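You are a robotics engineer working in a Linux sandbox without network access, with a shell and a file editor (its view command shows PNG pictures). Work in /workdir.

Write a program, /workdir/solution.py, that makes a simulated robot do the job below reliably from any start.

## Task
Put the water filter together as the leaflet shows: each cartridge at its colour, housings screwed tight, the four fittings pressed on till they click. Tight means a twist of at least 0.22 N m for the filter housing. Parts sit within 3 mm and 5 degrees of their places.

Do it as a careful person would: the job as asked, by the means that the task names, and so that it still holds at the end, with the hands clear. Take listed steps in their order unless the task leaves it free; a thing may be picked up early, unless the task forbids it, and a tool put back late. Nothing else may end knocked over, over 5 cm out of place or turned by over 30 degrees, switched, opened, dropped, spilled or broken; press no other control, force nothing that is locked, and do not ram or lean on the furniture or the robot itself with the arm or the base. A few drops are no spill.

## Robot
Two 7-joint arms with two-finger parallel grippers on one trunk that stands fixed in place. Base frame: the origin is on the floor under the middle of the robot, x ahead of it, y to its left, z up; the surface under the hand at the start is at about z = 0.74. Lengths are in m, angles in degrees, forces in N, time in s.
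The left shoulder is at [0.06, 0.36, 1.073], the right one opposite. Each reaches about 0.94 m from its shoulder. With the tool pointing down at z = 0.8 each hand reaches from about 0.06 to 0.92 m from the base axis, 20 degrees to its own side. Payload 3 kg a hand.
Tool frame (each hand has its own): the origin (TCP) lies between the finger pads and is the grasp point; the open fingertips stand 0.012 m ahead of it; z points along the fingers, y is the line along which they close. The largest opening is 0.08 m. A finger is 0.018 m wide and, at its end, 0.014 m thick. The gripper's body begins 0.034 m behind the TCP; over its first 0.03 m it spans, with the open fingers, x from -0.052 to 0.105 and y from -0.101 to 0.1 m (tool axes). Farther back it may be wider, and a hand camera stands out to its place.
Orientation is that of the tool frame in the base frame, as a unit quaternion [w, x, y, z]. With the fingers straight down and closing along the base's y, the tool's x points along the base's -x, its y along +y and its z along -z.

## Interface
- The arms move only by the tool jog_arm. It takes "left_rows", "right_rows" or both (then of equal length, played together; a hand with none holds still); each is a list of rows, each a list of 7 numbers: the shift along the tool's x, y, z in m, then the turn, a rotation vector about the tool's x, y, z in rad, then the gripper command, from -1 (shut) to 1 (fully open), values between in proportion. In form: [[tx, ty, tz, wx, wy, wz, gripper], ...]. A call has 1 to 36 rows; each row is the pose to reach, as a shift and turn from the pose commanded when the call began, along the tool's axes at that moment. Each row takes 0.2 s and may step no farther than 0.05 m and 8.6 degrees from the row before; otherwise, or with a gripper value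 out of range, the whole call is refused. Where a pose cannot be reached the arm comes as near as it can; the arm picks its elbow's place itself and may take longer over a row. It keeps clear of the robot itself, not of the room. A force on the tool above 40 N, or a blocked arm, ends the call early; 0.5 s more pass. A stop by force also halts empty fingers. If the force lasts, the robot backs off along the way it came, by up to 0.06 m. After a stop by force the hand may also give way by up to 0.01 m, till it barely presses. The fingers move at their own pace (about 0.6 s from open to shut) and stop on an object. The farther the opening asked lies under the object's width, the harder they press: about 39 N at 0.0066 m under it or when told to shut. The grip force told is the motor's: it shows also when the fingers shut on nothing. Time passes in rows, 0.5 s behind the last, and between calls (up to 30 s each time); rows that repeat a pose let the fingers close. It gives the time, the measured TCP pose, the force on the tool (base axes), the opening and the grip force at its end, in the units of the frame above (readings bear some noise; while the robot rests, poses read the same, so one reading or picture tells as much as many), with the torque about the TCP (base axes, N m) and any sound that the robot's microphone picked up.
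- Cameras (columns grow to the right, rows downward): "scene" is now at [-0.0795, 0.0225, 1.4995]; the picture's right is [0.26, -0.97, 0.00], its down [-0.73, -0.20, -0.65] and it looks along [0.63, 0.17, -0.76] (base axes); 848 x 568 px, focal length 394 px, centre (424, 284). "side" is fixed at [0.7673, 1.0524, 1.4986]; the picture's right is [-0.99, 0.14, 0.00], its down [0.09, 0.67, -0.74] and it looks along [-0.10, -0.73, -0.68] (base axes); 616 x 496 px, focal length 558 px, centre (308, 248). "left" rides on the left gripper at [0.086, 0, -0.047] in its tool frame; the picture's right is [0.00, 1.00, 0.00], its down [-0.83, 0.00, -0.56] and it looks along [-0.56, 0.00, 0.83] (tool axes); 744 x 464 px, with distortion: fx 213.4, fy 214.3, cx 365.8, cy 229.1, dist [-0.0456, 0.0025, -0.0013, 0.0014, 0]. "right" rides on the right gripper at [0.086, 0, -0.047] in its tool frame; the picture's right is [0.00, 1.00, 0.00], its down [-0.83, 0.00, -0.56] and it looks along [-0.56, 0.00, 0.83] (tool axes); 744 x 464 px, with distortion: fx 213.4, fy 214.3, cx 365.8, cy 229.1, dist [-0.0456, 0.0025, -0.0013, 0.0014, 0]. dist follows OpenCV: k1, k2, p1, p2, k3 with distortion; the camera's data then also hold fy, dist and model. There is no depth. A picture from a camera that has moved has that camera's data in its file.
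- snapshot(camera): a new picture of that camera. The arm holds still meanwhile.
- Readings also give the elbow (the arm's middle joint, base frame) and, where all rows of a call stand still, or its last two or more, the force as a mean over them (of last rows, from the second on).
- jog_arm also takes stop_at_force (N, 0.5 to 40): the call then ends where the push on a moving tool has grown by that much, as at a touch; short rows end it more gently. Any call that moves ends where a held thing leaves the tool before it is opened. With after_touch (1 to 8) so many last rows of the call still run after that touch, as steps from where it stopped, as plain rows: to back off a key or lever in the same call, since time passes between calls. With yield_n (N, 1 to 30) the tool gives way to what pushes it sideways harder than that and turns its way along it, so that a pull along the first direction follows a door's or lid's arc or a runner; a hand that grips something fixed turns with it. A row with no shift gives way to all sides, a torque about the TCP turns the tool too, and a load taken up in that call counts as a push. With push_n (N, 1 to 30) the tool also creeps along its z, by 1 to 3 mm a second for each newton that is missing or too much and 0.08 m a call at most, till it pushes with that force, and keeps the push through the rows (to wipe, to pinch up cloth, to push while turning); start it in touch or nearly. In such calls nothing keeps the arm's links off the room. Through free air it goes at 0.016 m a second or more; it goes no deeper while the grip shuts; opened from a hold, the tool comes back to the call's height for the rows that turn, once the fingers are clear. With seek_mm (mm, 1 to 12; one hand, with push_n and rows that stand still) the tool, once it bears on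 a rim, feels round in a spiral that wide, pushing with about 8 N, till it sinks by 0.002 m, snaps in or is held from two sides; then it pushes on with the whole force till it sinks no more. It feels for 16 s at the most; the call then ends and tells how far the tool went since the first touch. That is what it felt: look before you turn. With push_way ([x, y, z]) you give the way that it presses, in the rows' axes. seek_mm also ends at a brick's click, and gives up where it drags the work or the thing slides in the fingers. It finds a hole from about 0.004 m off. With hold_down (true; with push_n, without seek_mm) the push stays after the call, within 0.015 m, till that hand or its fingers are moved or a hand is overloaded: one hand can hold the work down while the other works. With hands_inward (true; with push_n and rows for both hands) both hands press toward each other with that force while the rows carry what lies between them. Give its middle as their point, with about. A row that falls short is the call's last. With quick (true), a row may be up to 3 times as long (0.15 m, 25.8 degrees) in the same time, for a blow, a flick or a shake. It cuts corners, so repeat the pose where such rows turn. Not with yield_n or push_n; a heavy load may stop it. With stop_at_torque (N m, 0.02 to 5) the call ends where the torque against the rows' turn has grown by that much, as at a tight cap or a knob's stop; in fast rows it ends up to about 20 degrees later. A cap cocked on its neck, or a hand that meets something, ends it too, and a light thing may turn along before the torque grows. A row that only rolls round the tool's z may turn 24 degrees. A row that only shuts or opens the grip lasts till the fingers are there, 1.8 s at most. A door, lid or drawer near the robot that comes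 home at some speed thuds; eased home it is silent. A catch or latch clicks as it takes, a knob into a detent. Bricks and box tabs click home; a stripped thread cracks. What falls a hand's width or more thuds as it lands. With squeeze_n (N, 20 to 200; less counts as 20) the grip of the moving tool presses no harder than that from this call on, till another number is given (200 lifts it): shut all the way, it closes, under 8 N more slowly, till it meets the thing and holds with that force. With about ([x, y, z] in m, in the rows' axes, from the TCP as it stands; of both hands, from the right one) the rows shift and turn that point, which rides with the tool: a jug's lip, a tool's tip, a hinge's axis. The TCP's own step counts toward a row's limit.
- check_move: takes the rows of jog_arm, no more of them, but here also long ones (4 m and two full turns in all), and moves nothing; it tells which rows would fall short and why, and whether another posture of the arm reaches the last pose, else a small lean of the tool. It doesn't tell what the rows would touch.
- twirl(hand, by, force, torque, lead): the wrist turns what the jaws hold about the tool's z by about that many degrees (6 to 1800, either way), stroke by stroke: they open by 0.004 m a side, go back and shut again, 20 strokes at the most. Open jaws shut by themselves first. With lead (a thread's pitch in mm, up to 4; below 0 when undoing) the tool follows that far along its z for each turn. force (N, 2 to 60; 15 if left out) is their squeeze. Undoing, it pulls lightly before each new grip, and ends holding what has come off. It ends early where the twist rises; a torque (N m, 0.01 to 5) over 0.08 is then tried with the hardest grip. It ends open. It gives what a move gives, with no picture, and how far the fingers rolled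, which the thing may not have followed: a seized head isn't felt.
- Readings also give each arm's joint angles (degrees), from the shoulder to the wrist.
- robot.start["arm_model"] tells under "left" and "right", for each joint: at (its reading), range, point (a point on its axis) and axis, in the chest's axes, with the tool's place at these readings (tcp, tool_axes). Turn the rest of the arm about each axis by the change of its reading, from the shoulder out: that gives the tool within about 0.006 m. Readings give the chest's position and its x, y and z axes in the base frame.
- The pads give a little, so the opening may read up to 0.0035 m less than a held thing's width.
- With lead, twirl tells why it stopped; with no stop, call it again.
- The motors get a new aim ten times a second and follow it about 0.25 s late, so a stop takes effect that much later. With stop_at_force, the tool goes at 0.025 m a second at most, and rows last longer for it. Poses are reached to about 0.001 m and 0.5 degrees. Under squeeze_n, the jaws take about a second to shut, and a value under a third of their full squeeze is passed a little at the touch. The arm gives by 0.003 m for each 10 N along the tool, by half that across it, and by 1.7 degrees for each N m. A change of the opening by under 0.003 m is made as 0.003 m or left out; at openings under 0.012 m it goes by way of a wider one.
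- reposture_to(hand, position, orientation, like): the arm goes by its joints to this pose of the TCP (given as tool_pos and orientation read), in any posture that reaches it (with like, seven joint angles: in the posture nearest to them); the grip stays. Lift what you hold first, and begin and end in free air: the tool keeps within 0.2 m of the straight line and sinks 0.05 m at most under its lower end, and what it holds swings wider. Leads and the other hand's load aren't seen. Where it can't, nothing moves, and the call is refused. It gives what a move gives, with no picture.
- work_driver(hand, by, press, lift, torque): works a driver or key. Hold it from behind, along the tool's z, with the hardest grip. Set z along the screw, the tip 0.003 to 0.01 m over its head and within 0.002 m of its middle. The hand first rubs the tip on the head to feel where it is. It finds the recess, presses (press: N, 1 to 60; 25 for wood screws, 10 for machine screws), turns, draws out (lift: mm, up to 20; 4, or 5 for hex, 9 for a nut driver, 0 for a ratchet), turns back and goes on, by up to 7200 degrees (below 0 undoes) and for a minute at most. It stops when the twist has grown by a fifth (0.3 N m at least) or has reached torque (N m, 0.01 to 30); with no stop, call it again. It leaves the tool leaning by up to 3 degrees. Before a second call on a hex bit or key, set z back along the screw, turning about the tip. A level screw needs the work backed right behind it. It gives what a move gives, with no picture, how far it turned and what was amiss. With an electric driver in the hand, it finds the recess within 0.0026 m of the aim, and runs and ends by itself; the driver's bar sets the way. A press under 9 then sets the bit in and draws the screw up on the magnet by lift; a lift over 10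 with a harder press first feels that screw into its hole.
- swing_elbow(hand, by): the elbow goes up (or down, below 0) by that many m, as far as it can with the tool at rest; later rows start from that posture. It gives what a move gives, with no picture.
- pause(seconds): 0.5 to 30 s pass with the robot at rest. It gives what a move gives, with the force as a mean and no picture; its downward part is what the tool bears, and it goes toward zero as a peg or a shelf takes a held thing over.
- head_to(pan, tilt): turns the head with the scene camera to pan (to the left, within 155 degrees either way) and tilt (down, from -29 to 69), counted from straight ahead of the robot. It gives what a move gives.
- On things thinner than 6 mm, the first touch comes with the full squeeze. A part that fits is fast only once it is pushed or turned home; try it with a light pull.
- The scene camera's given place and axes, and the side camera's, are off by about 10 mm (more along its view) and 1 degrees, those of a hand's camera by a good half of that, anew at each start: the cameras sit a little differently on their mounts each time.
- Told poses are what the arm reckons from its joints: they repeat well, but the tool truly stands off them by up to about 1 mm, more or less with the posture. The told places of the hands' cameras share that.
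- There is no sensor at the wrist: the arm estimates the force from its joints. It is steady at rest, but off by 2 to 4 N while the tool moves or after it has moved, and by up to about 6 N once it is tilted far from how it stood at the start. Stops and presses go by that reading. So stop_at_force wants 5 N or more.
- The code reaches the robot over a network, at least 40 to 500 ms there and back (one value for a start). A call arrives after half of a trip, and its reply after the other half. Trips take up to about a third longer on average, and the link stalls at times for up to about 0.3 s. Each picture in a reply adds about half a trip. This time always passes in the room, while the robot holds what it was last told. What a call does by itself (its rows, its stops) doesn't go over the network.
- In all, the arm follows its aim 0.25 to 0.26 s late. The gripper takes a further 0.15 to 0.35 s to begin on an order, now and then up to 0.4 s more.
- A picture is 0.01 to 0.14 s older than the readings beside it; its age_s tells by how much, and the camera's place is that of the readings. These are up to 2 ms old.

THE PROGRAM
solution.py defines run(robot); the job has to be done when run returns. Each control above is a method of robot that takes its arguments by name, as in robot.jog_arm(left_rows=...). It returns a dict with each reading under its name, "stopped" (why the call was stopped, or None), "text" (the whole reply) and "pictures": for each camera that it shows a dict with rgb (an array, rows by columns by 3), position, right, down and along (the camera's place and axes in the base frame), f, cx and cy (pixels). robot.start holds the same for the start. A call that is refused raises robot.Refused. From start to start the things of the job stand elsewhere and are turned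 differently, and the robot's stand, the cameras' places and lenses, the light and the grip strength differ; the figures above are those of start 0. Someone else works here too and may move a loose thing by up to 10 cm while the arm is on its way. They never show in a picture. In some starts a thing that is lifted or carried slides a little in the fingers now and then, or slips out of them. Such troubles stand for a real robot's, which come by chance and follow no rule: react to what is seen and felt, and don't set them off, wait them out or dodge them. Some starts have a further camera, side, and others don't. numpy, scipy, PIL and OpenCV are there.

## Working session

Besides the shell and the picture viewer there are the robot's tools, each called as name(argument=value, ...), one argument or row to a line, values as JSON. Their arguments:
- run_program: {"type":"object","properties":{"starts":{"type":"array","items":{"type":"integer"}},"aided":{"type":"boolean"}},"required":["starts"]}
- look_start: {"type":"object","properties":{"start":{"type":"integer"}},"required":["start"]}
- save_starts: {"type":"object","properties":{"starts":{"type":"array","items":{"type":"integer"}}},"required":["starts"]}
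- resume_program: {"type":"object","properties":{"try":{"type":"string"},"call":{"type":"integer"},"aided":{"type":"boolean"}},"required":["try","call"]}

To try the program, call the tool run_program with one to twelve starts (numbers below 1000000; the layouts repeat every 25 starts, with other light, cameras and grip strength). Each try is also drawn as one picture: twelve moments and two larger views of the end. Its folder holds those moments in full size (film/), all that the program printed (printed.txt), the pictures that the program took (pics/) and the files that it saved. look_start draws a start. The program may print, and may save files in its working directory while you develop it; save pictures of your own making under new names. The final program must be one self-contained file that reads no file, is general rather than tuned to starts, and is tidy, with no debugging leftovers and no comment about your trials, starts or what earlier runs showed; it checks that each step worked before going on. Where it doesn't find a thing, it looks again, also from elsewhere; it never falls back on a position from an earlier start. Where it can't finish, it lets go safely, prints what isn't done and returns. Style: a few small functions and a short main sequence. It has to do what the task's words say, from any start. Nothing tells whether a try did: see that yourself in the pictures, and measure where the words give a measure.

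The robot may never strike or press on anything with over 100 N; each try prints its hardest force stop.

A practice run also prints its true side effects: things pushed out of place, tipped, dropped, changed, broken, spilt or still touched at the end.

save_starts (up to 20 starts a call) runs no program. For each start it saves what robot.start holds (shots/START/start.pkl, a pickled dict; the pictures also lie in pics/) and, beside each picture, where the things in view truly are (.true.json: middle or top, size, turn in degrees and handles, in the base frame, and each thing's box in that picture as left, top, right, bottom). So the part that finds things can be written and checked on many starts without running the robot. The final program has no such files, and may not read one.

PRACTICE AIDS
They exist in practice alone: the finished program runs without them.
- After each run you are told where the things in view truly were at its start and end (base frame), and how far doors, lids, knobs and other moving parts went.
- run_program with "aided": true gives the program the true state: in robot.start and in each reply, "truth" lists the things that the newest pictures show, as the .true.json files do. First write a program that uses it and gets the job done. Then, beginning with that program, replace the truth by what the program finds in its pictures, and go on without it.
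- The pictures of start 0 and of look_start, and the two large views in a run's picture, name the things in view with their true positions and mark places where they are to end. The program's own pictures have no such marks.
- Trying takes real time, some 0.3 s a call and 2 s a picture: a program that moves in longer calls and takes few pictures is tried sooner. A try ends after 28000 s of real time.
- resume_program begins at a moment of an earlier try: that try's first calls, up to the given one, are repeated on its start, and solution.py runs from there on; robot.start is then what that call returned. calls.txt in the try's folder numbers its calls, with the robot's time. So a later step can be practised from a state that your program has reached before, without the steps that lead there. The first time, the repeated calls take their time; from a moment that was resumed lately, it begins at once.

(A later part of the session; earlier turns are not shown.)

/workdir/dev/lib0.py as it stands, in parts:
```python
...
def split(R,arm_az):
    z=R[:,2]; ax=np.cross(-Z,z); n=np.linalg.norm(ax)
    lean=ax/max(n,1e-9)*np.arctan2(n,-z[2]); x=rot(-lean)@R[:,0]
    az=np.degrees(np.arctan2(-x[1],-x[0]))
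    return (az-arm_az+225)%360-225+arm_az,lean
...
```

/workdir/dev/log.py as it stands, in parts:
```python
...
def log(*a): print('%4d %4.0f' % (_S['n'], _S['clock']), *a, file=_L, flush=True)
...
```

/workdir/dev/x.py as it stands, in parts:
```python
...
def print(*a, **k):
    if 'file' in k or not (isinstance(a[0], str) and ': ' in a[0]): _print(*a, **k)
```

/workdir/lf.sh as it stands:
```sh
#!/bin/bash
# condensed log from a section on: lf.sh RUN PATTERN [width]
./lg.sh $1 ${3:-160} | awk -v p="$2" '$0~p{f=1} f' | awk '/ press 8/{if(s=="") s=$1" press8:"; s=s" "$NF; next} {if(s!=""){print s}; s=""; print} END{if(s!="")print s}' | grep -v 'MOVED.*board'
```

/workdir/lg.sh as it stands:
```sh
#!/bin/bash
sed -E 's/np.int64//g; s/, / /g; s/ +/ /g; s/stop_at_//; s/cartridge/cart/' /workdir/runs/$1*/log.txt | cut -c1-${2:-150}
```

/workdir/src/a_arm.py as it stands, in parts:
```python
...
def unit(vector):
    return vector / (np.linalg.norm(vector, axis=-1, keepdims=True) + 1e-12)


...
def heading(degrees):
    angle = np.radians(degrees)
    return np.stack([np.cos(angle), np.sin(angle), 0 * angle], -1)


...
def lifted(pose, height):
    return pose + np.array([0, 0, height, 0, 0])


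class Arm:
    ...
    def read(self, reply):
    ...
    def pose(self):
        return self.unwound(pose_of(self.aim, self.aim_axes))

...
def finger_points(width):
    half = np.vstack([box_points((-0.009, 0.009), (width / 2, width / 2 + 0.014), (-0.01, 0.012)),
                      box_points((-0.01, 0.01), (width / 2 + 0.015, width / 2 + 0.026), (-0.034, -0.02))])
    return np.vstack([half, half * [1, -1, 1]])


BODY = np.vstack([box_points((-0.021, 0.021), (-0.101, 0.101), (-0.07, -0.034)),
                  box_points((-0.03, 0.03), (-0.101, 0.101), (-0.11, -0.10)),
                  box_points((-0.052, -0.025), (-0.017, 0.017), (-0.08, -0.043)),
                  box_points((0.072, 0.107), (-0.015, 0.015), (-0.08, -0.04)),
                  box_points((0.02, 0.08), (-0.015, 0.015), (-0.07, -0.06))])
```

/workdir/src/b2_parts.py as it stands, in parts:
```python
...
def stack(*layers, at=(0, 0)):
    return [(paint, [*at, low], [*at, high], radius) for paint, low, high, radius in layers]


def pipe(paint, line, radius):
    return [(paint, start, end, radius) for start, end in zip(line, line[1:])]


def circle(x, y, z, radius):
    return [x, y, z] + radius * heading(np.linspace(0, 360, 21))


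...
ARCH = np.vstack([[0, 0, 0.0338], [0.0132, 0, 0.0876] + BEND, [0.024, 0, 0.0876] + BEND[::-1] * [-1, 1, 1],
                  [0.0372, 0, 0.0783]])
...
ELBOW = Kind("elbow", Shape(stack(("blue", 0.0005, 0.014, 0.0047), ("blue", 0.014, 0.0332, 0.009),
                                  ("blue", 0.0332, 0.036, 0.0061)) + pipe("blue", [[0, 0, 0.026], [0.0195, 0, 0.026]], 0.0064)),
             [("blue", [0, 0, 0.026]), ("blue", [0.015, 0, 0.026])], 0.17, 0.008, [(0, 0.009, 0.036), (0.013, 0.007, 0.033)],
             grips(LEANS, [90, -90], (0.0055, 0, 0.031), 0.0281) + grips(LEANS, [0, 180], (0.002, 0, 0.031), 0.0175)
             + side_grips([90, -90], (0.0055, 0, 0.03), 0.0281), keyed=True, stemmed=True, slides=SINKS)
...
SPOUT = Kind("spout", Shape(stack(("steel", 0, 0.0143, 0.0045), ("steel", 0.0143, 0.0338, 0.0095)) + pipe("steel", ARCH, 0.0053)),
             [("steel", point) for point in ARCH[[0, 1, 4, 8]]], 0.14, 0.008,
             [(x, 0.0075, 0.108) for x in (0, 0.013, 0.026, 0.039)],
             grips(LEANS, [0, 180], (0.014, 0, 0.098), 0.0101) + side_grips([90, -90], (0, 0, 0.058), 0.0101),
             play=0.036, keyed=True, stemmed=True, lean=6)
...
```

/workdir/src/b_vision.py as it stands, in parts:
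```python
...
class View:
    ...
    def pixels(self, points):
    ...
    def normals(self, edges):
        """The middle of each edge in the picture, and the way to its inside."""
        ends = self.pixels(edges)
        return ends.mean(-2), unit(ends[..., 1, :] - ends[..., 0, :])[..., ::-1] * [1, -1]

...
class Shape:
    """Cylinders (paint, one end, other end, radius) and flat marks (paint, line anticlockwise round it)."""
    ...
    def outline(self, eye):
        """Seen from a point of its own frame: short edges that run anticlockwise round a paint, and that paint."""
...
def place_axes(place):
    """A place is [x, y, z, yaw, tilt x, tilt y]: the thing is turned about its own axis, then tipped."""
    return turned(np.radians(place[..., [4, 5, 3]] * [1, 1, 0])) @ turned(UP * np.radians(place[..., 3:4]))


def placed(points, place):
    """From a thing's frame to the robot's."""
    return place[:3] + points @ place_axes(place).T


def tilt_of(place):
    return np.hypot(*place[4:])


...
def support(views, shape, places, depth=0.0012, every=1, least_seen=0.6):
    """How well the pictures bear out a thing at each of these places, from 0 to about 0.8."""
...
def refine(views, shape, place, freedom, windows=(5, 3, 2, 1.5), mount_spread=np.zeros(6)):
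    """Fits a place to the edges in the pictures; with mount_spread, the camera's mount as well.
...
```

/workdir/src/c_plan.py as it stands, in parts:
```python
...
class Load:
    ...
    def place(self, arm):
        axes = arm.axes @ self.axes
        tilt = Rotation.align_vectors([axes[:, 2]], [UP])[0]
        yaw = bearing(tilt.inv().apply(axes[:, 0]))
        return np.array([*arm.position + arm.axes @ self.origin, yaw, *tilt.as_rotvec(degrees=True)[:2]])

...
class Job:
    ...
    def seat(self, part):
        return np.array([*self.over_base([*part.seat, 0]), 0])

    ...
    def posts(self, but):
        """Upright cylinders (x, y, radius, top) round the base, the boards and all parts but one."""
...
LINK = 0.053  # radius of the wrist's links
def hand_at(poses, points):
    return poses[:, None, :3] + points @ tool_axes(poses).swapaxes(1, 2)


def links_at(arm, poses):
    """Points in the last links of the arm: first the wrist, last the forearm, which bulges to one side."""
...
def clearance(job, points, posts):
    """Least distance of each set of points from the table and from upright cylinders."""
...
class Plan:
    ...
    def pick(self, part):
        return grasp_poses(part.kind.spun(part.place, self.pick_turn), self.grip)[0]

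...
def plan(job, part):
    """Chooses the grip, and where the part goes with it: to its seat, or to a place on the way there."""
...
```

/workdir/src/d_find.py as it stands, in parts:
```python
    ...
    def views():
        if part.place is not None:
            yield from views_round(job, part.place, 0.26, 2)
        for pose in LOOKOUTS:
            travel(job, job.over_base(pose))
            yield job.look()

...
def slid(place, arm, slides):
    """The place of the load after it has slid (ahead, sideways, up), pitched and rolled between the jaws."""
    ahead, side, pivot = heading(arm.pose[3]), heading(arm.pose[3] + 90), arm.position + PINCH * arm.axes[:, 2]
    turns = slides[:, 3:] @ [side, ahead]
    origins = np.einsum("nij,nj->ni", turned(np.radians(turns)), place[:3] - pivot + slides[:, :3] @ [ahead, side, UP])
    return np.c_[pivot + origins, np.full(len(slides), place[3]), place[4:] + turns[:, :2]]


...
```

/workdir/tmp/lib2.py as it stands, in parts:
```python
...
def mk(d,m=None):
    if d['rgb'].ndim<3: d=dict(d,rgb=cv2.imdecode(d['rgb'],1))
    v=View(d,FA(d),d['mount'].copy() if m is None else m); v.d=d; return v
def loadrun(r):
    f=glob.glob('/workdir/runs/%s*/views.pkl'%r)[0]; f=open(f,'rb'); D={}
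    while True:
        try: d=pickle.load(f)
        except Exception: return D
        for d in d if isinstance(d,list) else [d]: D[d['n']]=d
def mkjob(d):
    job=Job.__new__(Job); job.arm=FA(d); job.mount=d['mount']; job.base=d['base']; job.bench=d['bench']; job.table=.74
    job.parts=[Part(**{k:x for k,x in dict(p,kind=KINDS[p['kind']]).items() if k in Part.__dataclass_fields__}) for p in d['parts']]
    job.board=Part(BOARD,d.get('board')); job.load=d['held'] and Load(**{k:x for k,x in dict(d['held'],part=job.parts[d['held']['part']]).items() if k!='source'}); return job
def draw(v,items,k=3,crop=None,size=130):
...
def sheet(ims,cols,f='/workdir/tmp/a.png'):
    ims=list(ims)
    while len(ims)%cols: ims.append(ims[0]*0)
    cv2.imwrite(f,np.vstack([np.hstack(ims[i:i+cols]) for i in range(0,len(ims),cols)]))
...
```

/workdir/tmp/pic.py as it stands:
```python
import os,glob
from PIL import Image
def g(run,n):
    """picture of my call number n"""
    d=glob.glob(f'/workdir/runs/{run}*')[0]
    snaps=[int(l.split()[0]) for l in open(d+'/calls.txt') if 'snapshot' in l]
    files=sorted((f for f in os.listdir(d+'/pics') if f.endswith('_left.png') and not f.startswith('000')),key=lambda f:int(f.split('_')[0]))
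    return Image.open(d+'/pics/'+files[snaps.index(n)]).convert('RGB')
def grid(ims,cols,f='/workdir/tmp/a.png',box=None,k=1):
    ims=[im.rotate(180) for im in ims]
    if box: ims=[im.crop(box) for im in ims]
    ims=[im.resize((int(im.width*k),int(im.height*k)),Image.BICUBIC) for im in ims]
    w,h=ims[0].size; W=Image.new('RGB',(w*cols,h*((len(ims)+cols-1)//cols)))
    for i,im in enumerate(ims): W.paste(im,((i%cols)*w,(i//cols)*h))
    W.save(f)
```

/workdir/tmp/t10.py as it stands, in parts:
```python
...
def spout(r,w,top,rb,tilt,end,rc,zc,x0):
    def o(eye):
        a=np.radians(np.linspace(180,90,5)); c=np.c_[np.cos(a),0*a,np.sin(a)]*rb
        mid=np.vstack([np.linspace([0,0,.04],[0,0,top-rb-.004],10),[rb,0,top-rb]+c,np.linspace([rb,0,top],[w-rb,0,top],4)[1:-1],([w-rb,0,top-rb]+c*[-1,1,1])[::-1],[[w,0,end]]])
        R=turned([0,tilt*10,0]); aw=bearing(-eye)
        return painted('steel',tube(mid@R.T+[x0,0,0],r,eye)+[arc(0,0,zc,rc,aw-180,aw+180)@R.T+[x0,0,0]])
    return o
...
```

View /workdir/tmp/a.png

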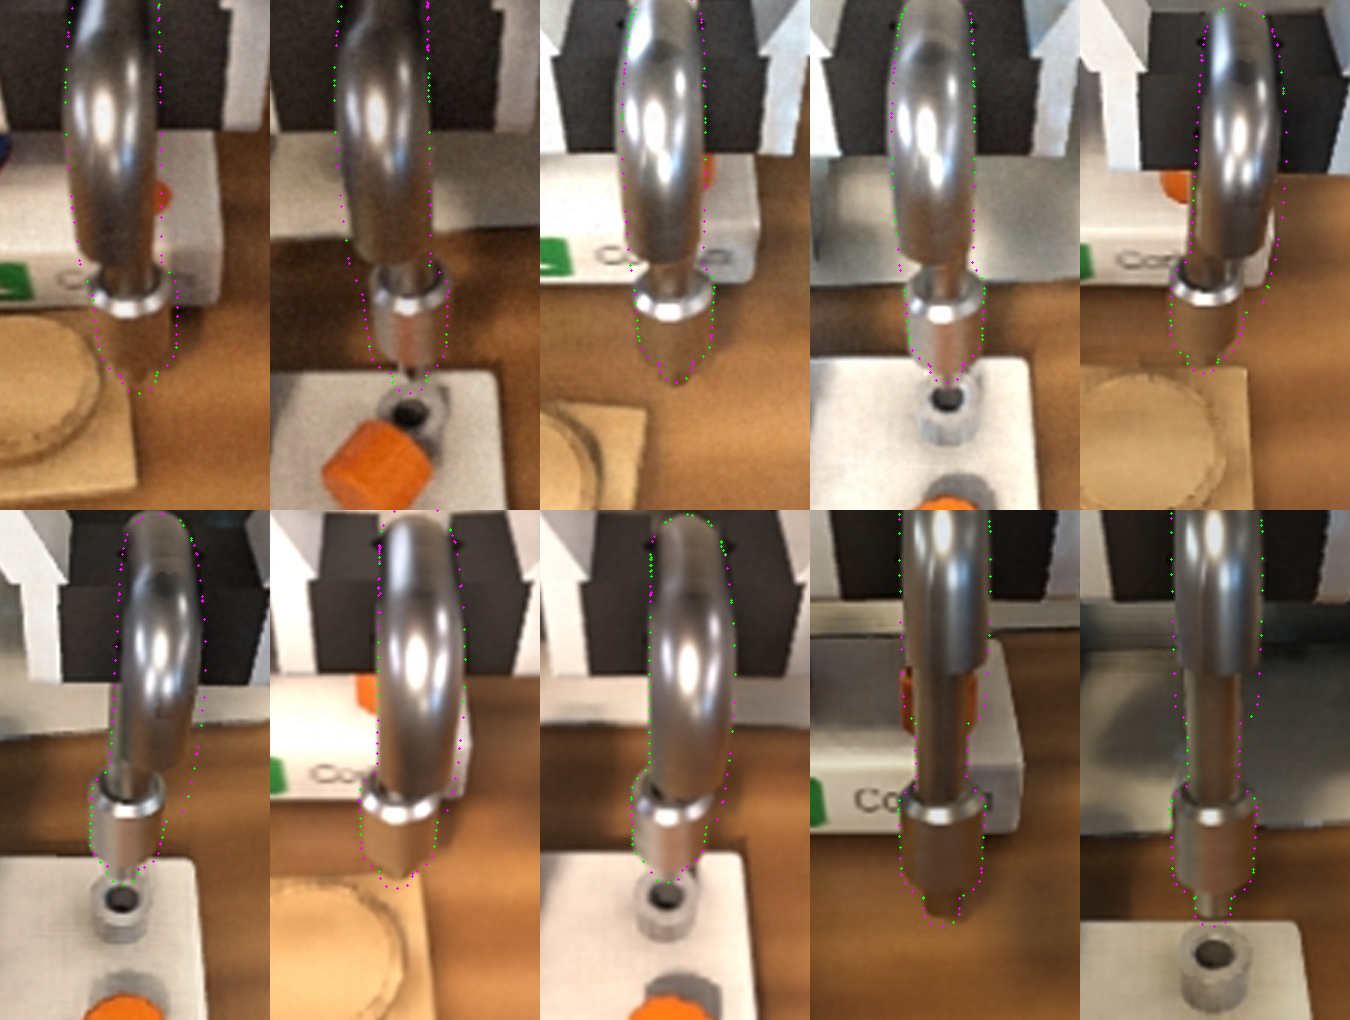

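```bash
cd /workdir; cat tmp/t8.py; ./lg.sh 037*23 100 | awk '/===== spout/{f=1} f' | grep -E "press|felt" | awk '{printf "%s ", $NF}'; echo; ./lg.sh 037*23 100 | awk '/===== spout/{f=1} f' | grep felt; ls runs/*/views.pkl | wc -l; ls runs/*/views.pkl | tail -32 | head -18
```

```text
exec(open('/workdir/tmp/lib2.py').read())
CEN = {'elbow': [.0055, 0, .018], 'spout': [.0165, 0, .054], 'seal': [0, 0, 0], 'housing': [0, 0, .054], 'stopper': [0, 0, .0135], 'knob': [0, 0, .0095]}
for run in sys.argv[1:]:
    D=loadrun(run); k=0; t0=time.time()
    for n,d in sorted(D.items()):
        if d['held']:
            job=mkjob(d); v=mk(d); b=job.load.place(job.arm); k+=1
            try: r=sight_load(job,v)
            except Trouble as e: r=e
            if r is not True:
                a=job.load.place(job.arm); c=placed(np.array(CEN.get(d['part'],[0,0,.045])),a); t=min(d['truth'],key=lambda t:np.linalg.norm(t['centre']-c))
                print(run,n,d['part'],r,(a-b),'err',((c-t['centre'])*1000).round(1),'tilt %.0f true'%tilt_of(a),t['tilt'])
    print(run,k,'%.1fs each'%((time.time()-t0)/k))
11.8 11.7 11.9 11.9 11.8 12.1 12.0 11.4 11.6 12.0 11.6 12.0 11.8 11.9 11.5 11.9 11.8 12.0 11.7 11.8 11.9 12.0 11.4 11.8 11.8 11.7 -0.3 -2.5 
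47
runs/025_start14/views.pkl
runs/025_start21/views.pkl
runs/025_start4/views.pkl
runs/026_start14/views.pkl
runs/027_start14/views.pkl
runs/028_start14/views.pkl
runs/029_start21/views.pkl
runs/030_start14/views.pkl
runs/031_start0/views.pkl
runs/031_start14/views.pkl
runs/031_start21/views.pkl
runs/031_start4/views.pkl
runs/032_start14/views.pkl
runs/032_start21/views.pkl
runs/033_start7/views.pkl
runs/034_start14/views.pkl
runs/035_start14/views.pkl
runs/036_start14/views.pkl
```

```bash
cd /workdir; cat > tmp/k5.py <<'E'
exec(open('tmp/lib2.py').read())
if not os.path.exists('tmp/spout.pkl'):
    S=[]
    for f in sorted(glob.glob('runs/0[23]*/views.pkl')):
        r=f.split('/')[1]
        try: D=loadrun(r)
        except Exception: continue
        ds=[d for n,d in sorted(D.items()) if d.get('held') and d['part']=='spout'][:2]
        if len(ds)==2 and tilt_of(ds[0]['load'])<3 and ds[1]['n']-ds[0]['n']<5:
            L=open(f'runs/{r}/log.txt').read().split('===== spout')[-1]
            S.append((r,ds,'felt' in L,[l[-40:] for l in L.splitlines() if 'press 8' in l or 'felt' in l][:1]))
    pickle.dump(S,open('tmp/spout.pkl','wb'))
S=pickle.load(open('tmp/spout.pkl','rb'))
for r,ds,f,p in S: print(r,ds[0]['n'],f,p,ds[0]['held'].keys())
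E
python tmp/k5.py
```

```text
032_start14 748 False [' 753 1273   press 8 left 15.5'] dict_keys(['part', 'origin', 'axes', 'source', 'width'])
032_start21 791 False [' 796 1788   press 8 left 10.3'] dict_keys(['part', 'origin', 'axes', 'source', 'width'])
037_start0 513 False [' 518  971   press 8 left 1.9'] dict_keys(['part', 'origin', 'axes', 'width'])
037_start23 537 False [' 542 1045   press 8 left 11.8'] dict_keys(['part', 'origin', 'axes', 'width'])
037_start30 517 False [' 522  948   press 8 left 1.3'] dict_keys(['part', 'origin', 'axes', 'width'])
037_start7 626 False [' 631 1201   press 8 left 0.9'] dict_keys(['part', 'origin', 'axes', 'width'])
038_start27 1198 False ['1203 1897   press 8 left 1.4'] dict_keys(['part', 'origin', 'axes', 'width'])
038_start35 1111 True ['1118 1816   press 8 left 10.3'] dict_keys(['part', 'origin', 'axes', 'width'])
038_start37 1001 False ['1006 1842   press 8 left -0.3'] dict_keys(['part', 'origin', 'axes', 'width'])
```

```bash
cd /workdir; cat > tmp/k6.py <<'E'
exec(open('tmp/lib2.py').read())
S=pickle.load(open('tmp/spout.pkl','rb'))
A=SPOUT.shape
B=Shape(stack(("steel", 0, 0.0143, 0.0045), ("steel", 0.0143, 0.0318, 0.0095),("white",.0318,.0337,.0092),("dark",.0337,.0338,.0078)) + pipe("steel", ARCH, 0.0053))
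ims=[]
for r,ds,f,p in S[2:]:
    out=[]
    for shape in (A,B):
        for d in ds:
            d['held'].pop('source',None); job=mkjob(d); v=mk(d); known=d['load']; ah=heading(job.arm.pose[3])
            if shape is A and d is ds[0]: first=(job.load.origin,job.load.axes)
            job.load.origin,job.load.axes=first; known=job.load.place(job.arm)
            spread=np.array([.004,.0007,.004,8,0])
            steps = np.array(list(itertools.product(np.arange(-4,5)/3, [0], np.arange(-4, 5) / 4, np.arange(-8, 9) / 8,[0])))
            g=slid(known,job.arm,steps*spread); sc=support([v],shape,g,.0012,least_seen=.4)-.003*(steps**2).sum(1)
            ps=[refine([v],shape,x,slid(x,job.arm,np.diag(spread))-x,(3,2,1.5)) for x in g[np.argsort(-sc)[:3]]]
            ss=support([v],shape,ps,least_seen=.4); q=ps[ss.argmax()]
            out.append('%5.1f %5.1f t%.0f s%.2f'%((q-known)[:3]@ah*1000,(q-known)[2]*1000,tilt_of(q),ss.max()))
            if shape is B: ims.append(draw(v,[(shape,q)],4,q[:3]+[0,0,.035],110)[:,120:320])
    print(r,' | '.join(out))
sheet(ims,7)
E
python tmp/k6.py
```

```text
037_start0   3.2  -0.6 t1 s0.36 |   3.2  -0.7 t1 s0.40 |   8.4   0.2 t3 s0.31 |   0.0   2.6 t4 s0.32
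037_start23  -2.6   1.5 t1 s0.37 |  -3.0   1.8 t1 s0.37 |   1.2  -2.0 t4 s0.29 |   2.9   0.3 t2 s0.31
037_start30   3.9  -2.4 t1 s0.39 |   3.5  -2.0 t1 s0.35 |   2.9   0.5 t1 s0.37 |   8.0  -1.3 t4 s0.30
037_start7   1.4   0.6 t2 s0.37 |   1.0  -1.2 t1 s0.43 |   6.0   0.0 t2 s0.39 |   6.8   0.1 t4 s0.43
038_start27   4.7  -2.8 t1 s0.38 |   7.7  -3.6 t0 s0.43 |   8.8  -2.1 t2 s0.30 |   5.3  -3.4 t1 s0.28
038_start35  -2.1  -3.2 t1 s0.21 |   8.6  -3.5 t3 s0.33 |   5.4  -1.4 t0 s0.32 |  12.3  -4.7 t4 s0.28
038_start37   4.3  -1.8 t6 s0.38 |   4.2  -3.0 t1 s0.36 |   6.3  -0.4 t4 s0.34 |   8.9  -4.4 t0 s0.32
```

View /workdir/tmp/a.png

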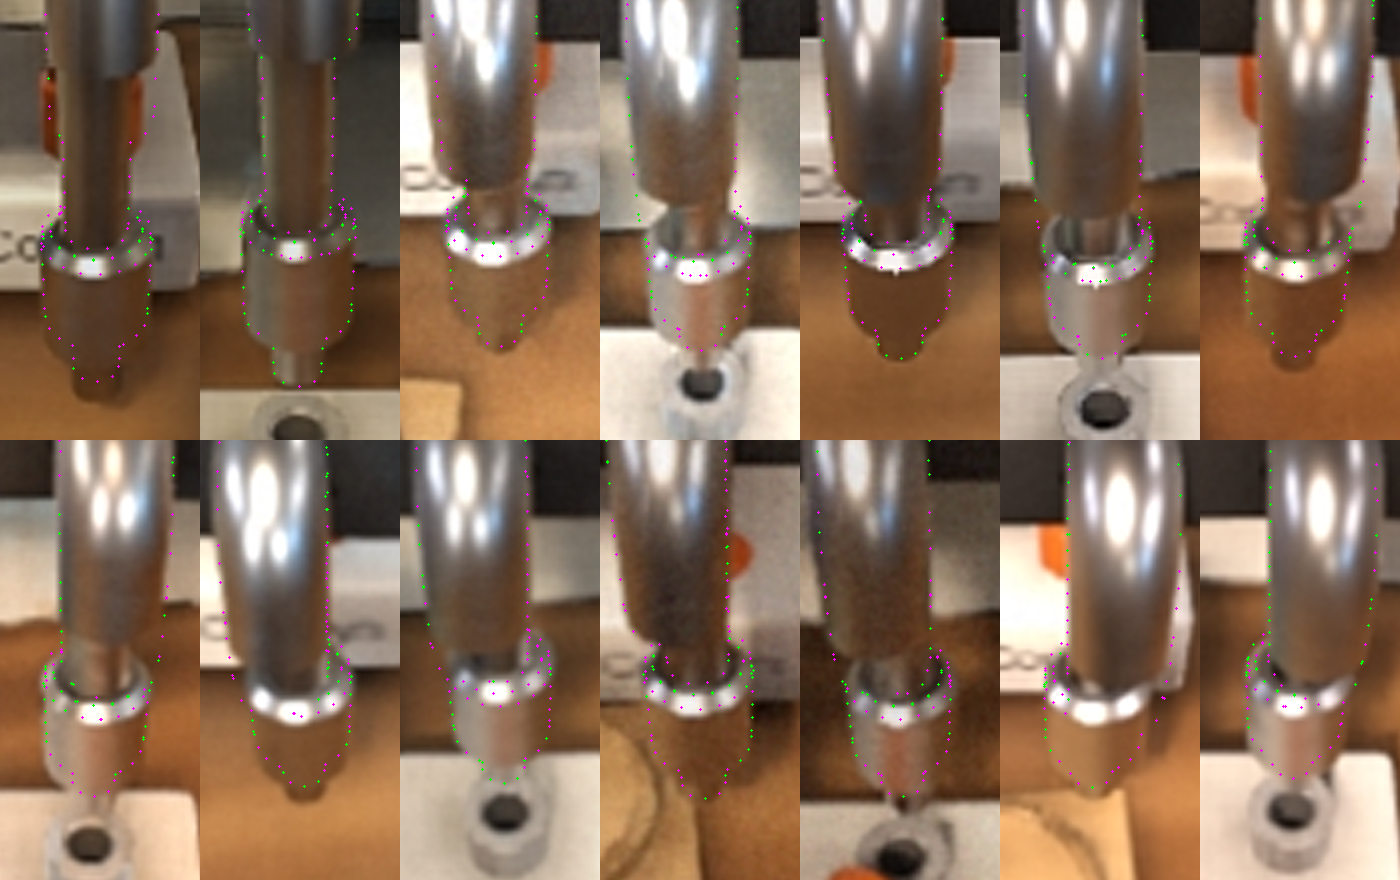

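```bash
cd /workdir; cat > tmp/k7.py <<'E'
exec(open('tmp/lib2.py').read())
S=pickle.load(open('tmp/spout.pkl','rb'))
D=loadrun('038_start42'); S.append(('42',[D[921]],0,0)); S.append(('42b',[D[944],D[947]],0,0)); D=loadrun('038_start40'); S.append(('40',[D[961],D[964]],0,0)); D=loadrun('038_start33'); S.append(('33',[D[2353]],0,0))
for r,ds,f,p in S:
    out=[]
    for d in ds:
        d['held'].pop('source',None); d['parts']=[dict(p) for p in d['parts']]; job=mkjob(d); v=mk(d); ah=heading(job.arm.pose[3])
        if d is ds[0]: first=(job.load.origin,job.load.axes)
        job.load.origin,job.load.axes=first; known=job.load.place(job.arm)
        ring=placed(np.array([0,0,.033]),known)-.0088*ah; side=heading(job.arm.pose[3]+90)
        off=np.arange(-30,31)*.0005
        pts=ring+off[:,None,None]*ah+np.arange(-2,3)[:,None]*.0015*side
        px=v.pixels(pts).astype(np.float32); I=cv2.remap(v.rgb,px[...,0],px[...,1],cv2.INTER_CUBIC).min(-1).mean(1)
        resp=I[7:-7]-np.maximum(I[:-14],I[14:]); k=resp.argmax(); o=np.delete(resp,np.arange(max(k-6,0),min(k+7,len(resp))))
        out.append('%5.1f (%.0f vs %.0f)'%(off[7+k]*1000,resp[k],o.max()))
    print(r,' | '.join(out), p)
E
python tmp/k7.py;  ./lf.sh 032*14 "===== spout" 200 | head -12; ./lf.sh 032*21 "===== spout" 200 | head -12; ./lf.sh 038*27 "===== spout" 200 | head -30
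```

```text
032_start14   2.0 (95 vs 1) |   1.5 (94 vs 2) [' 753 1273   press 8 left 15.5']
032_start21   9.5 (129 vs 0) |   9.0 (94 vs 4) [' 796 1788   press 8 left 10.3']
037_start0   6.5 (109 vs 2) |   6.0 (90 vs 4) [' 518  971   press 8 left 1.9']
037_start23   2.0 (118 vs -1) |   1.0 (121 vs 1) [' 542 1045   press 8 left 11.8']
037_start30   5.0 (141 vs 1) |   4.0 (102 vs 0) [' 522  948   press 8 left 1.3']
037_start7   4.5 (132 vs 1) |   4.0 (126 vs 3) [' 631 1201   press 8 left 0.9']
038_start27   5.5 (148 vs -1) |   5.0 (109 vs 1) ['1203 1897   press 8 left 1.4']
038_start35   4.5 (123 vs 1) |   4.5 (100 vs 2) ['1118 1816   press 8 left 10.3']
038_start37   4.5 (138 vs -1) |   3.5 (111 vs 26) ['1006 1842   press 8 left -0.3']
42   5.0 (158 vs 2) 0
42b   6.0 (164 vs 4) |   5.0 (140 vs 1) 0
40 -11.5 (6 vs 1) |   2.5 (1 vs -0) 0
33   4.5 (113 vs 5) 0
 722 1222 ===== spout [-0.162 -0.022 0 90]
 732 1238 sight spout ok [0.8366 0.6553 0.7511 129 -4 -3] [0.35 0.24 0.32] err [-2.0 -1.3 3.5] yaw -2.8 tilt 6
 732 1238 plan [180.0 20.0 0.014 0.0 0.098 0.01] pick [-51.0 25.0] False 131 1s
 735 1244 sight spout ok [0.8364 0.6567 0.7511 128 -4 -3] [0.25] err [-1.8 0.3 3.5] yaw -4.4 tilt 6
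 737 1246 sight spout ok [0.8371 0.6563 0.7511 127 -4 -3] [0.27] err [-0.8 0.1 3.5] yaw -5.5 tilt 6
 743 1257 taken 0.0102 0.0102
 748 1266 load ok ([0.1] 'err [-2.2 -0.9 2.9] yaw 0.3 tilt 2') 0.0101 
 748 1266 base ok [0.6674 0.2576 0.774 40.5247] [0.4] err [-1.7 -0.0 0.0] yaw -0.5 tilt 0
 751 1270 load ok ([0.09] 'err [-1.7 -0.5 2.7] yaw 0.5 tilt 2') 0.0101 
 751 1270 base ok [0.668 0.2575 0.774 40.4978] [0.77] err [-1.0 -0.1 0.0] yaw -0.5 tilt 0
753 press8: 15.5 4.0
 757 1281 !! {'force': 33} the force on the tool changed by as much ['heard: snap'] [0.55 0.146 0.87] [-0.3 2.2 3.0] 0.0108
 766 1732 ===== spout [-0.162 -0.022 0 90]
 776 1751 sight spout ok [0.8225 0.5982 0.7457 119 -2 0] [0.25 0.2 0.1] err [-6.1 -2.4 -0.7] yaw -9.0 tilt 6
 776 1751 plan [180.0 0.0 0.014 0.0 0.098 0.01] pick [-61.0 2.0] False 130 1s
 779 1757 sight spout ok [0.8249 0.6040 0.7457 125 -2 0] [0.35] err [-5.2 2.4 -0.7] yaw -2.9 tilt 6
 781 1759 sight spout ok [0.8262 0.6019 0.7457 124 -2 0] [0.32] err [-3.6 0.5 -0.7] yaw -4.0 tilt 6
 786 1768 taken 0.0101 0.0101
 791 1779 load ok ([0.2] 'err [-3.7 -0.1 -1.7] yaw -0.2 tilt 5') 0.0101 
 791 1779 base ok [0.6567 0.2743 0.774 39.8025] [0.5] err [-0.4 0.7 0.0] yaw -0.2 tilt 0
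 794 1784 load ok ([0.26] 'err [-4.0 0.5 -1.6] yaw -0.2 tilt 5') 0.0101 
 794 1784 base ok [0.6564 0.274 0.774 39.7473] [0.68] err [-0.6 0.4 0.0] yaw -0.3 tilt 0
796 press8: 10.3 10.6 10.2 10.6 10.3 10.3 10.4 10.2 10.3 10.3 10.5 -1.8
 830 1845 !! {'force': 33} the force on the tool changed by as much ['heard: snap'] [0.538 0.165 0.869] [-3.5 1.8 3.8] 0.0101
1183 1865 ===== spout [-0.162 -0.022 0 90]
1183 1865 plan [180.0 0.0 0.014 0.0 0.098 0.01] pick [-44.0 6.0] False swing 0 0s
1186 1870 sight board ok [0.7634 0.5390 0.7480 46 0 0] [0.79] 
1186 1870 spout True False [0.8245 0.6016 0.7480 136 -4 -4] [0.38] err [-1.4 1.9 -1.0] yaw 0.1 tilt 4
1188 1872 sight board ok [0.7632 0.5391 0.7480 46 0 0] [0.8] 
1188 1872 spout True False [0.8241 0.6019 0.7480 136 -4 -4] [0.41] err [-1.8 2.2 -1.0] yaw 0.1 tilt 4
1193 1880 taken 0.01 0.01 dz 0.1
1198 1889 load ok ([0.27] 'err [-2.6 2.4 -0.5] yaw -0.2 tilt 2') 0.01 
1198 1889 base ok [0.6514 0.2821 0.774 39.6407] [0.5] err [-0.7 0.5 0.0] yaw -0.4 tilt 0
1201 1893 load ok ([0.25] 'err [-2.2 2.7 -0.7] yaw 0.4 tilt 2') 0.01 
1201 1893 base ok [0.6513 0.2817 0.774 39.6561] [0.57] err [-0.8 0.1 0.0] yaw -0.3 tilt 0
1203 press8: 1.4
1204 1900 !! {'force': 33} the held thing left the tool; the comman ['heard: snap'] [0.533 0.172 0.855] [-1.6 1.8 1.3] 0.0
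1204 1900 TROUBLE <run_path>.Trouble: stopped in row 13 (left hand): the held thing left
1209 1904 MOVED spout [0.534 0.171 0.828] -140.0 0 from [0.532 0.172 0.857]
1209 1904 MOVED tap knob [0.515 0.193 0.784] 159.0 0 from [0.512 0.197 0.784]
1209 1904 base ok [0.6526 0.2801 0.774 40.2319] [0.48] err [-1.4 0.5 0.0] yaw -0.8 tilt 0
1209 1904 HUNT spout
1212 1907 sight board ok [0.7623 0.5379 0.7480 46 0 0] [0.69] 
1212 1907 spout False False [0.5417 0.1606 0.7567 129 -0 -0] [0.38] err [-2.7 2.6 -17.3] yaw -0.6 tilt 0
1212 1907 spout True True [0.5432 0.1587 0.7760 129 -5 -4] [0.38] err [-4.8 4.7 -0.0] yaw -0.6 tilt 0
1212 1907 found [0.5432 0.1587 0.7760 129 -5 -4] 0s
1212 1907 plan [180.0 -5.0 0.014 0.0 0.098 0.01] pick [-51.0 1.0] False swing 0 1s
1215 1911 spout True True [0.5432 0.1587 0.7760 129 -5 -4] [0.32] err [-4.8 4.7 -0.0] yaw -0.6 tilt 0
1217 1912 spout True True [0.5432 0.1587 0.7760 129 -5 -4] [0.33] err [-4.8 4.7 -0.0] yaw -0.6 tilt 0
1222 1920 taken 0.0105 0.0105 dz 0.6
1225 1923 MOVED filter base [0.612 0.286 0.773] -171.0 12 from [0.648 0.279 0.765]
1225 1923 MOVED housing seal [0.617 0.284 0.784] -177.0 12 from [0.652 0.281 0.776]
1225 1923 MOVED sediment cart [0.704 0.287 0.827] 175.0 14 from [0.719 0.336 0.821]
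1225 1923 MOVED housing seal [0.704 0.297 0.784] -146.0 12 from [0.677 0.277 0.789]
```

```bash
cd /workdir; cat > tmp/k8.py <<'E'
exec(open('tmp/lib2.py').read())
C=[]
for r in ['037_start0','037_start7','038_start37','038_start42','038_start40']:
    D=loadrun(r)
    for n,d in D.items():
        T=[t for t in d['truth'] if t['name']=='spout']
        if not T or d['bench'] is None: continue
        job=mkjob(d); P=[p for p in job.parts if p.kind is SPOUT][0]
        if P.fitted and abs(T[0]['centre'][2]-.828)<.0015: p=job.seat(P)
        elif P.place is not None and not P.touched and d['part'] in('knob','elbow','spout','stopper'): p=P.place
        else: continue
        eye=np.array(d['position']); w=(eye-p[:3]); loc=w@place_axes(p)
        C.append((np.linalg.norm(w-[0,0,.05])/(abs(unit(loc-[0,0,.05])[1])+.3),P.fitted,d,p))
C.sort(key=lambda c:c[0]); ims=[]
for c in C[:5]+[c for c in C if c[1]][:3]:
    _,f,d,p=c; v=mk(d); k=4
    im=cv2.resize(v.rgb.astype(np.uint8)[...,::-1],None,fx=k,fy=k,interpolation=cv2.INTER_CUBIC); P=lambda q:np.round((q+.5)*k-.5).astype(np.int32)
    e,_=SPOUT.shape.outline((v.eye-p[:3])@place_axes(p))
    for q in P(v.normals(placed(e,p))[0]): cv2.circle(im,tuple(q.tolist()),1,(0,255,0),-1)
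    for z in(.0338,.039): 
        for q in P(v.pixels(placed(circle(0,0,z,.0095),p))): cv2.circle(im,tuple(q.tolist()),1,(0,0,255) if z<.035 else (255,255,0),-1)
    c=P(v.pixels(placed(np.array([.012,0,.055]),p))); im=np.pad(im,((300,300),(300,300),(0,0))); ims.append(im[c[1]+20:c[1]+580,c[0]+120:c[0]+480][::-1,::-1])
sheet(ims,4)
E
python tmp/k8.py
```

```text
Traceback (most recent call last):
  File "/workdir/tmp/k8.py", line 23, in <module>
    sheet(ims,4)
    ~~~~~^^^^^^^
  File "<string>", line 35, in sheet
ValueError: all the input array dimensions except for the concatenation axis must match exactly, but along dimension 0, the array at index 0 has size 0 and the array at index 1 has size 560
```

View /workdir/tmp/a.png

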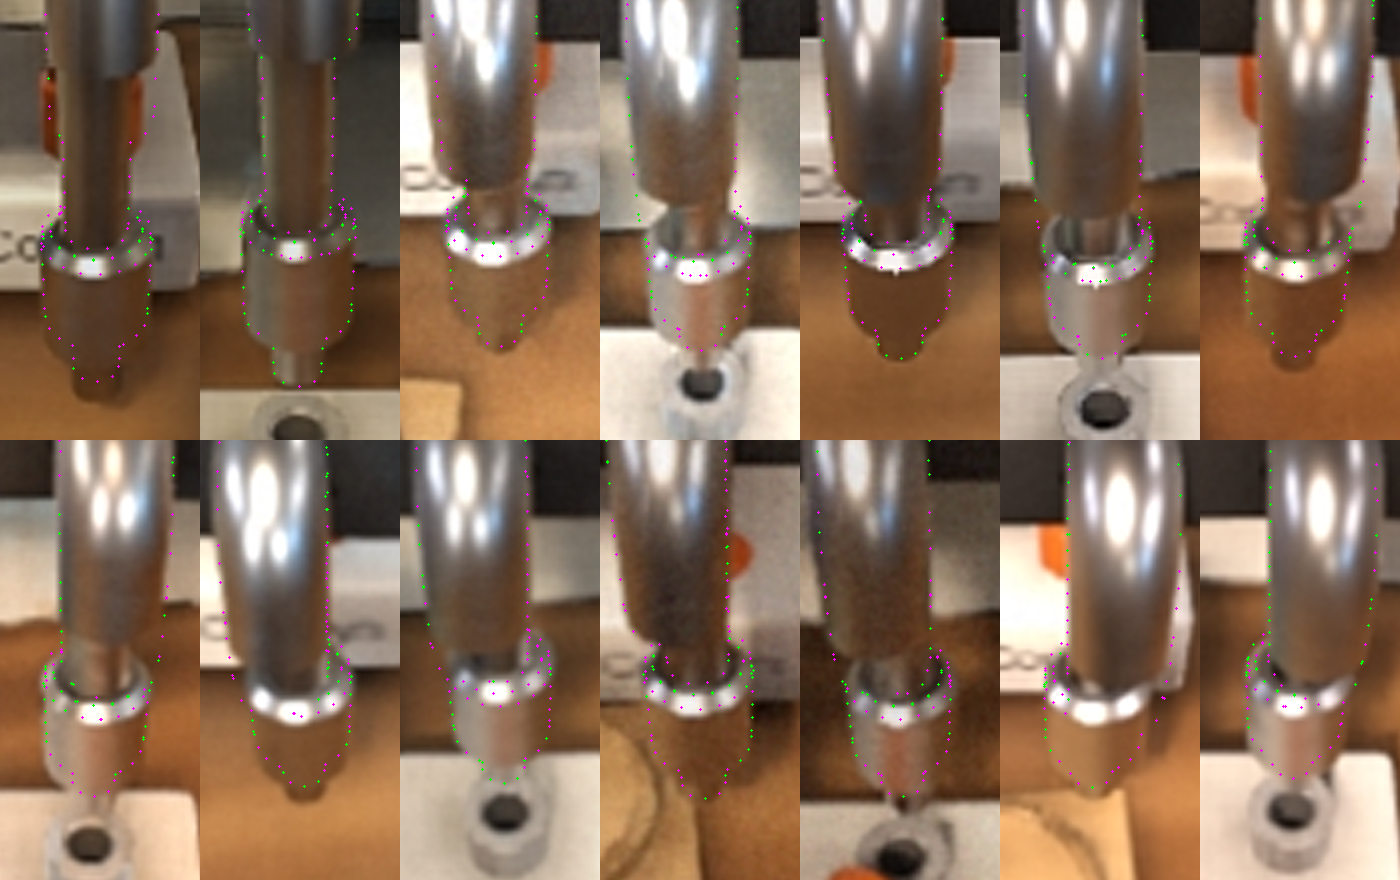

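```bash
cd /workdir; python - <<'E'
s=open('tmp/k8.py').read()
s=s.replace("        C.append(","        q=(p[:3]+[0,0,.05]-eye)@np.c_[d['right'],d['down'],d['along']]\n        if q[2]<=0 or abs(q[0]/q[2])>1.2 or abs(q[1]/q[2])>.75 or d['held']: continue\n        C.append(")
open('tmp/k8.py','w').write(s)
E
python tmp/k8.py
```

```text
(no output)
```

View /workdir/tmp/a.png

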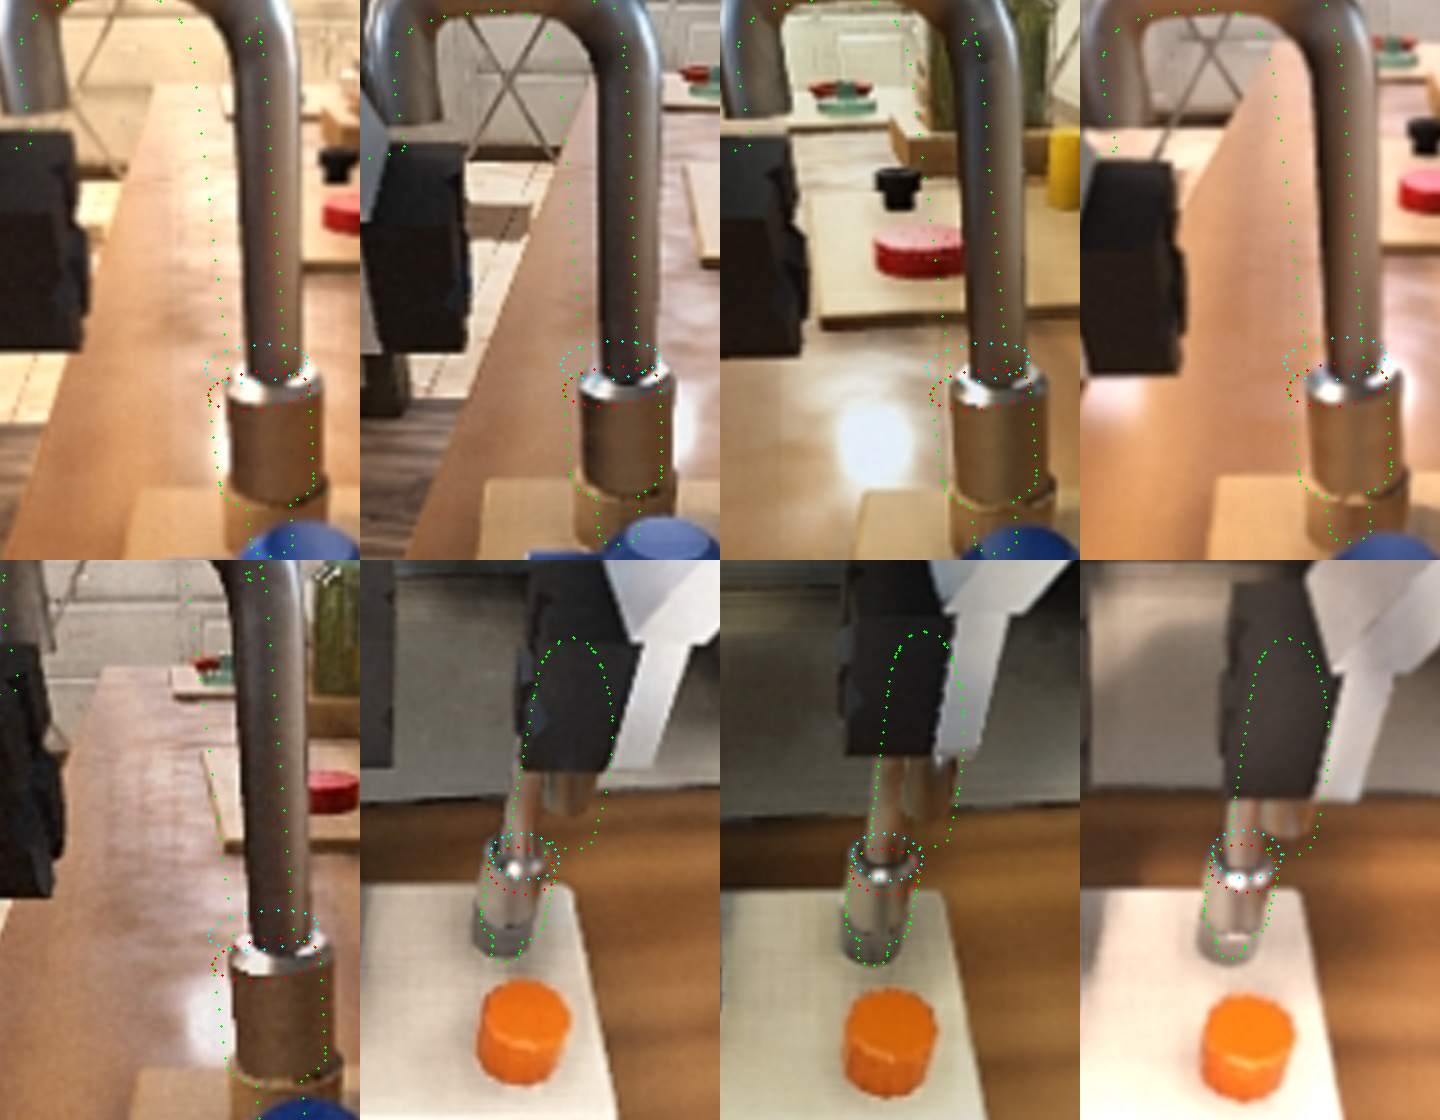

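```bash
cd /workdir; cat > tmp/k6.py <<'E'
exec(open('tmp/lib2.py').read())
S=pickle.load(open('tmp/spout.pkl','rb'))
ARCH=ARCH.copy(); ARCH[0,2]=.036; ARCH[-1,2]=.0803; ARCH[5:,0]+=.0006
A=Shape(stack(("steel", 0.001, 0.0143, 0.0045), ("steel", 0.0143, 0.035, 0.0095)) + pipe("steel", ARCH, 0.0053))
def arc(z,r,a): return [0,0,z]+r*heading(a)
B=Shape(A.cylinders,[("white",arc(.0336,.0095,np.linspace(-40,40,13))),("white",arc(.036,.0073,np.linspace(40,-40,13)))])
ims=[]
for r,ds,f,p in S:
    out=[]
    for shape in (A,B):
        for d in ds:
            d['held'].pop('source',None); job=mkjob(d); v=mk(d); known=d['load']; ah=heading(job.arm.pose[3])
            if shape is A and d is ds[0]: first=(job.load.origin,job.load.axes)
            job.load.origin,job.load.axes=first; known=job.load.place(job.arm)
            spread=np.array([.004,.0007,.004,8,0])
            steps = np.array(list(itertools.product(np.arange(-4,5)/3, [0], np.arange(-4, 5) / 4, np.arange(-12, 13) / 12,[0])))
            g=slid(known,job.arm,steps*spread); sc=support([v],shape,g,.0012,least_seen=.4)-.003*(steps**2).sum(1)
            ps=[refine([v],shape,x,slid(x,job.arm,np.diag(spread))-x,(3,2,1.5)) for x in g[np.argsort(-sc)[:3]]]
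            ss=support([v],shape,ps,least_seen=.4); q=ps[ss.argmax()]
            out.append('%5.1f %5.1f t%.0f s%.2f'%((q-known)[:3]@ah*1000,(q-known)[2]*1000,tilt_of(q),ss.max()))
            if shape is B and r>'033': ims.append(draw(v,[(shape,q)],4,q[:3]+[0,0,.055],150)[:,200:400])
    print(r,' | '.join(out))
sheet(ims,7)
E
python tmp/k6.py
```

```text
032_start14   7.0  -2.6 t5 s0.19 |   4.2  -3.0 t4 s0.21 |   5.4  -4.0 t2 s0.33 |   5.9  -2.6 t5 s0.28
032_start21  -7.5  -0.5 t4 s0.23 |  -1.7  -0.7 t1 s0.27 |  15.3  -3.8 t4 s0.25 |  12.8  -1.6 t5 s0.32
037_start0   2.4  -0.9 t1 s0.36 |   2.8  -0.8 t0 s0.41 |   2.5  -0.8 t3 s0.39 |   4.2  -1.2 t1 s0.40
037_start23  -2.5   0.5 t0 s0.39 |  -3.8   1.2 t0 s0.37 |  -0.5  -2.6 t3 s0.44 |  -1.0   1.0 t1 s0.44
037_start30   3.0  -1.7 t1 s0.37 |   3.1  -2.4 t0 s0.37 |   5.2  -5.2 t2 s0.43 |   4.4  -4.2 t2 s0.41
037_start7   1.3  -0.3 t0 s0.38 |   0.1  -1.4 t2 s0.45 |   2.1  -1.2 t1 s0.46 |   2.5  -1.3 t1 s0.50
038_start27   4.9  -4.1 t2 s0.40 |   5.7  -4.5 t2 s0.43 |   5.6  -4.1 t1 s0.47 |   5.3  -4.1 t2 s0.45
038_start35  -4.3  -1.5 t5 s0.22 |   8.7  -3.4 t3 s0.33 |   7.2  -2.4 t4 s0.33 |   8.5  -6.3 t0 s0.40
038_start37   4.2  -2.7 t5 s0.40 |   3.7  -3.3 t2 s0.36 |   4.9  -2.7 t1 s0.45 |   4.6  -3.5 t2 s0.40
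```

```bash
cd /workdir; sed -n '1197,1203p;1226,1232p' runs/038_start28/calls.txt | cut -c1-200; cat > tmp/k9.py <<'E'
exec(open('tmp/lib2.py').read())
from pic import *
D=loadrun('038_start28'); d=D[1196]; job=mkjob(d); part=[p for p in job.parts if p.kind is ELBOW][0]
w=plan(job,part); pose=w.pick(part); print(pose,w.grip, job.arm.pose)
for h in(0,.01,.02):
  P=lifted(pose,h)[None]; posts=job.posts(part); L=links_at(job.arm,P)
  print(clearance(job,hand_at(P,BODY),posts),clearance(job,L,posts)-LINK,clearance(job,hand_at(P,finger_points(.042)),posts), .7194-np.linalg.norm(L[:,0]-job.arm.shoulder))
for t in d['truth']: print(t['name'],t['centre'],t['tilt'],end='; ')
grid([g('038_start28',n) for n in(1193,1196)],2)
E
PYTHONPATH=tmp python tmp/k9.py; ls runs/038_start28; grep -n "^ *120[0-3] \|^ *119[7-9] " runs/038_start28/log.txt
```

```text
1197 1885.1 s jog_arm
1198 1886.4 s jog_arm
1199 1891.0 s jog_arm
1200 1893.0 s jog_arm
1201 1893.7 s jog_arm
1202 1894.5 s jog_arm
1203 1895.7 s jog_arm
1226 1930.0 s jog_arm
1227 1931.3 s jog_arm
1228 1935.9 s jog_arm
1229 1936.9 s jog_arm
1230 1937.6 s jog_arm
1231 1938.4 s jog_arm
1232 1939.7 s jog_arm
calls.txt
film
film.png
log.txt
pics
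printed.txt
solution.py
views.pkl
410:1202 1894 TROUBLE <run_path>.Trouble: the fingers met somethingTraceback (most recent call last):
  File "/workdir/tmp/k9.py", line 1, in <module>
    exec(open('tmp/lib2.py').read())
    ~~~~^^^^^^^^^^^^^^^^^^^^^^^^^^^^
  File "<string>", line 3, in <module>
  File "<string>", line 11, in <module>
ModuleNotFoundError: No module named 'cv2'
```

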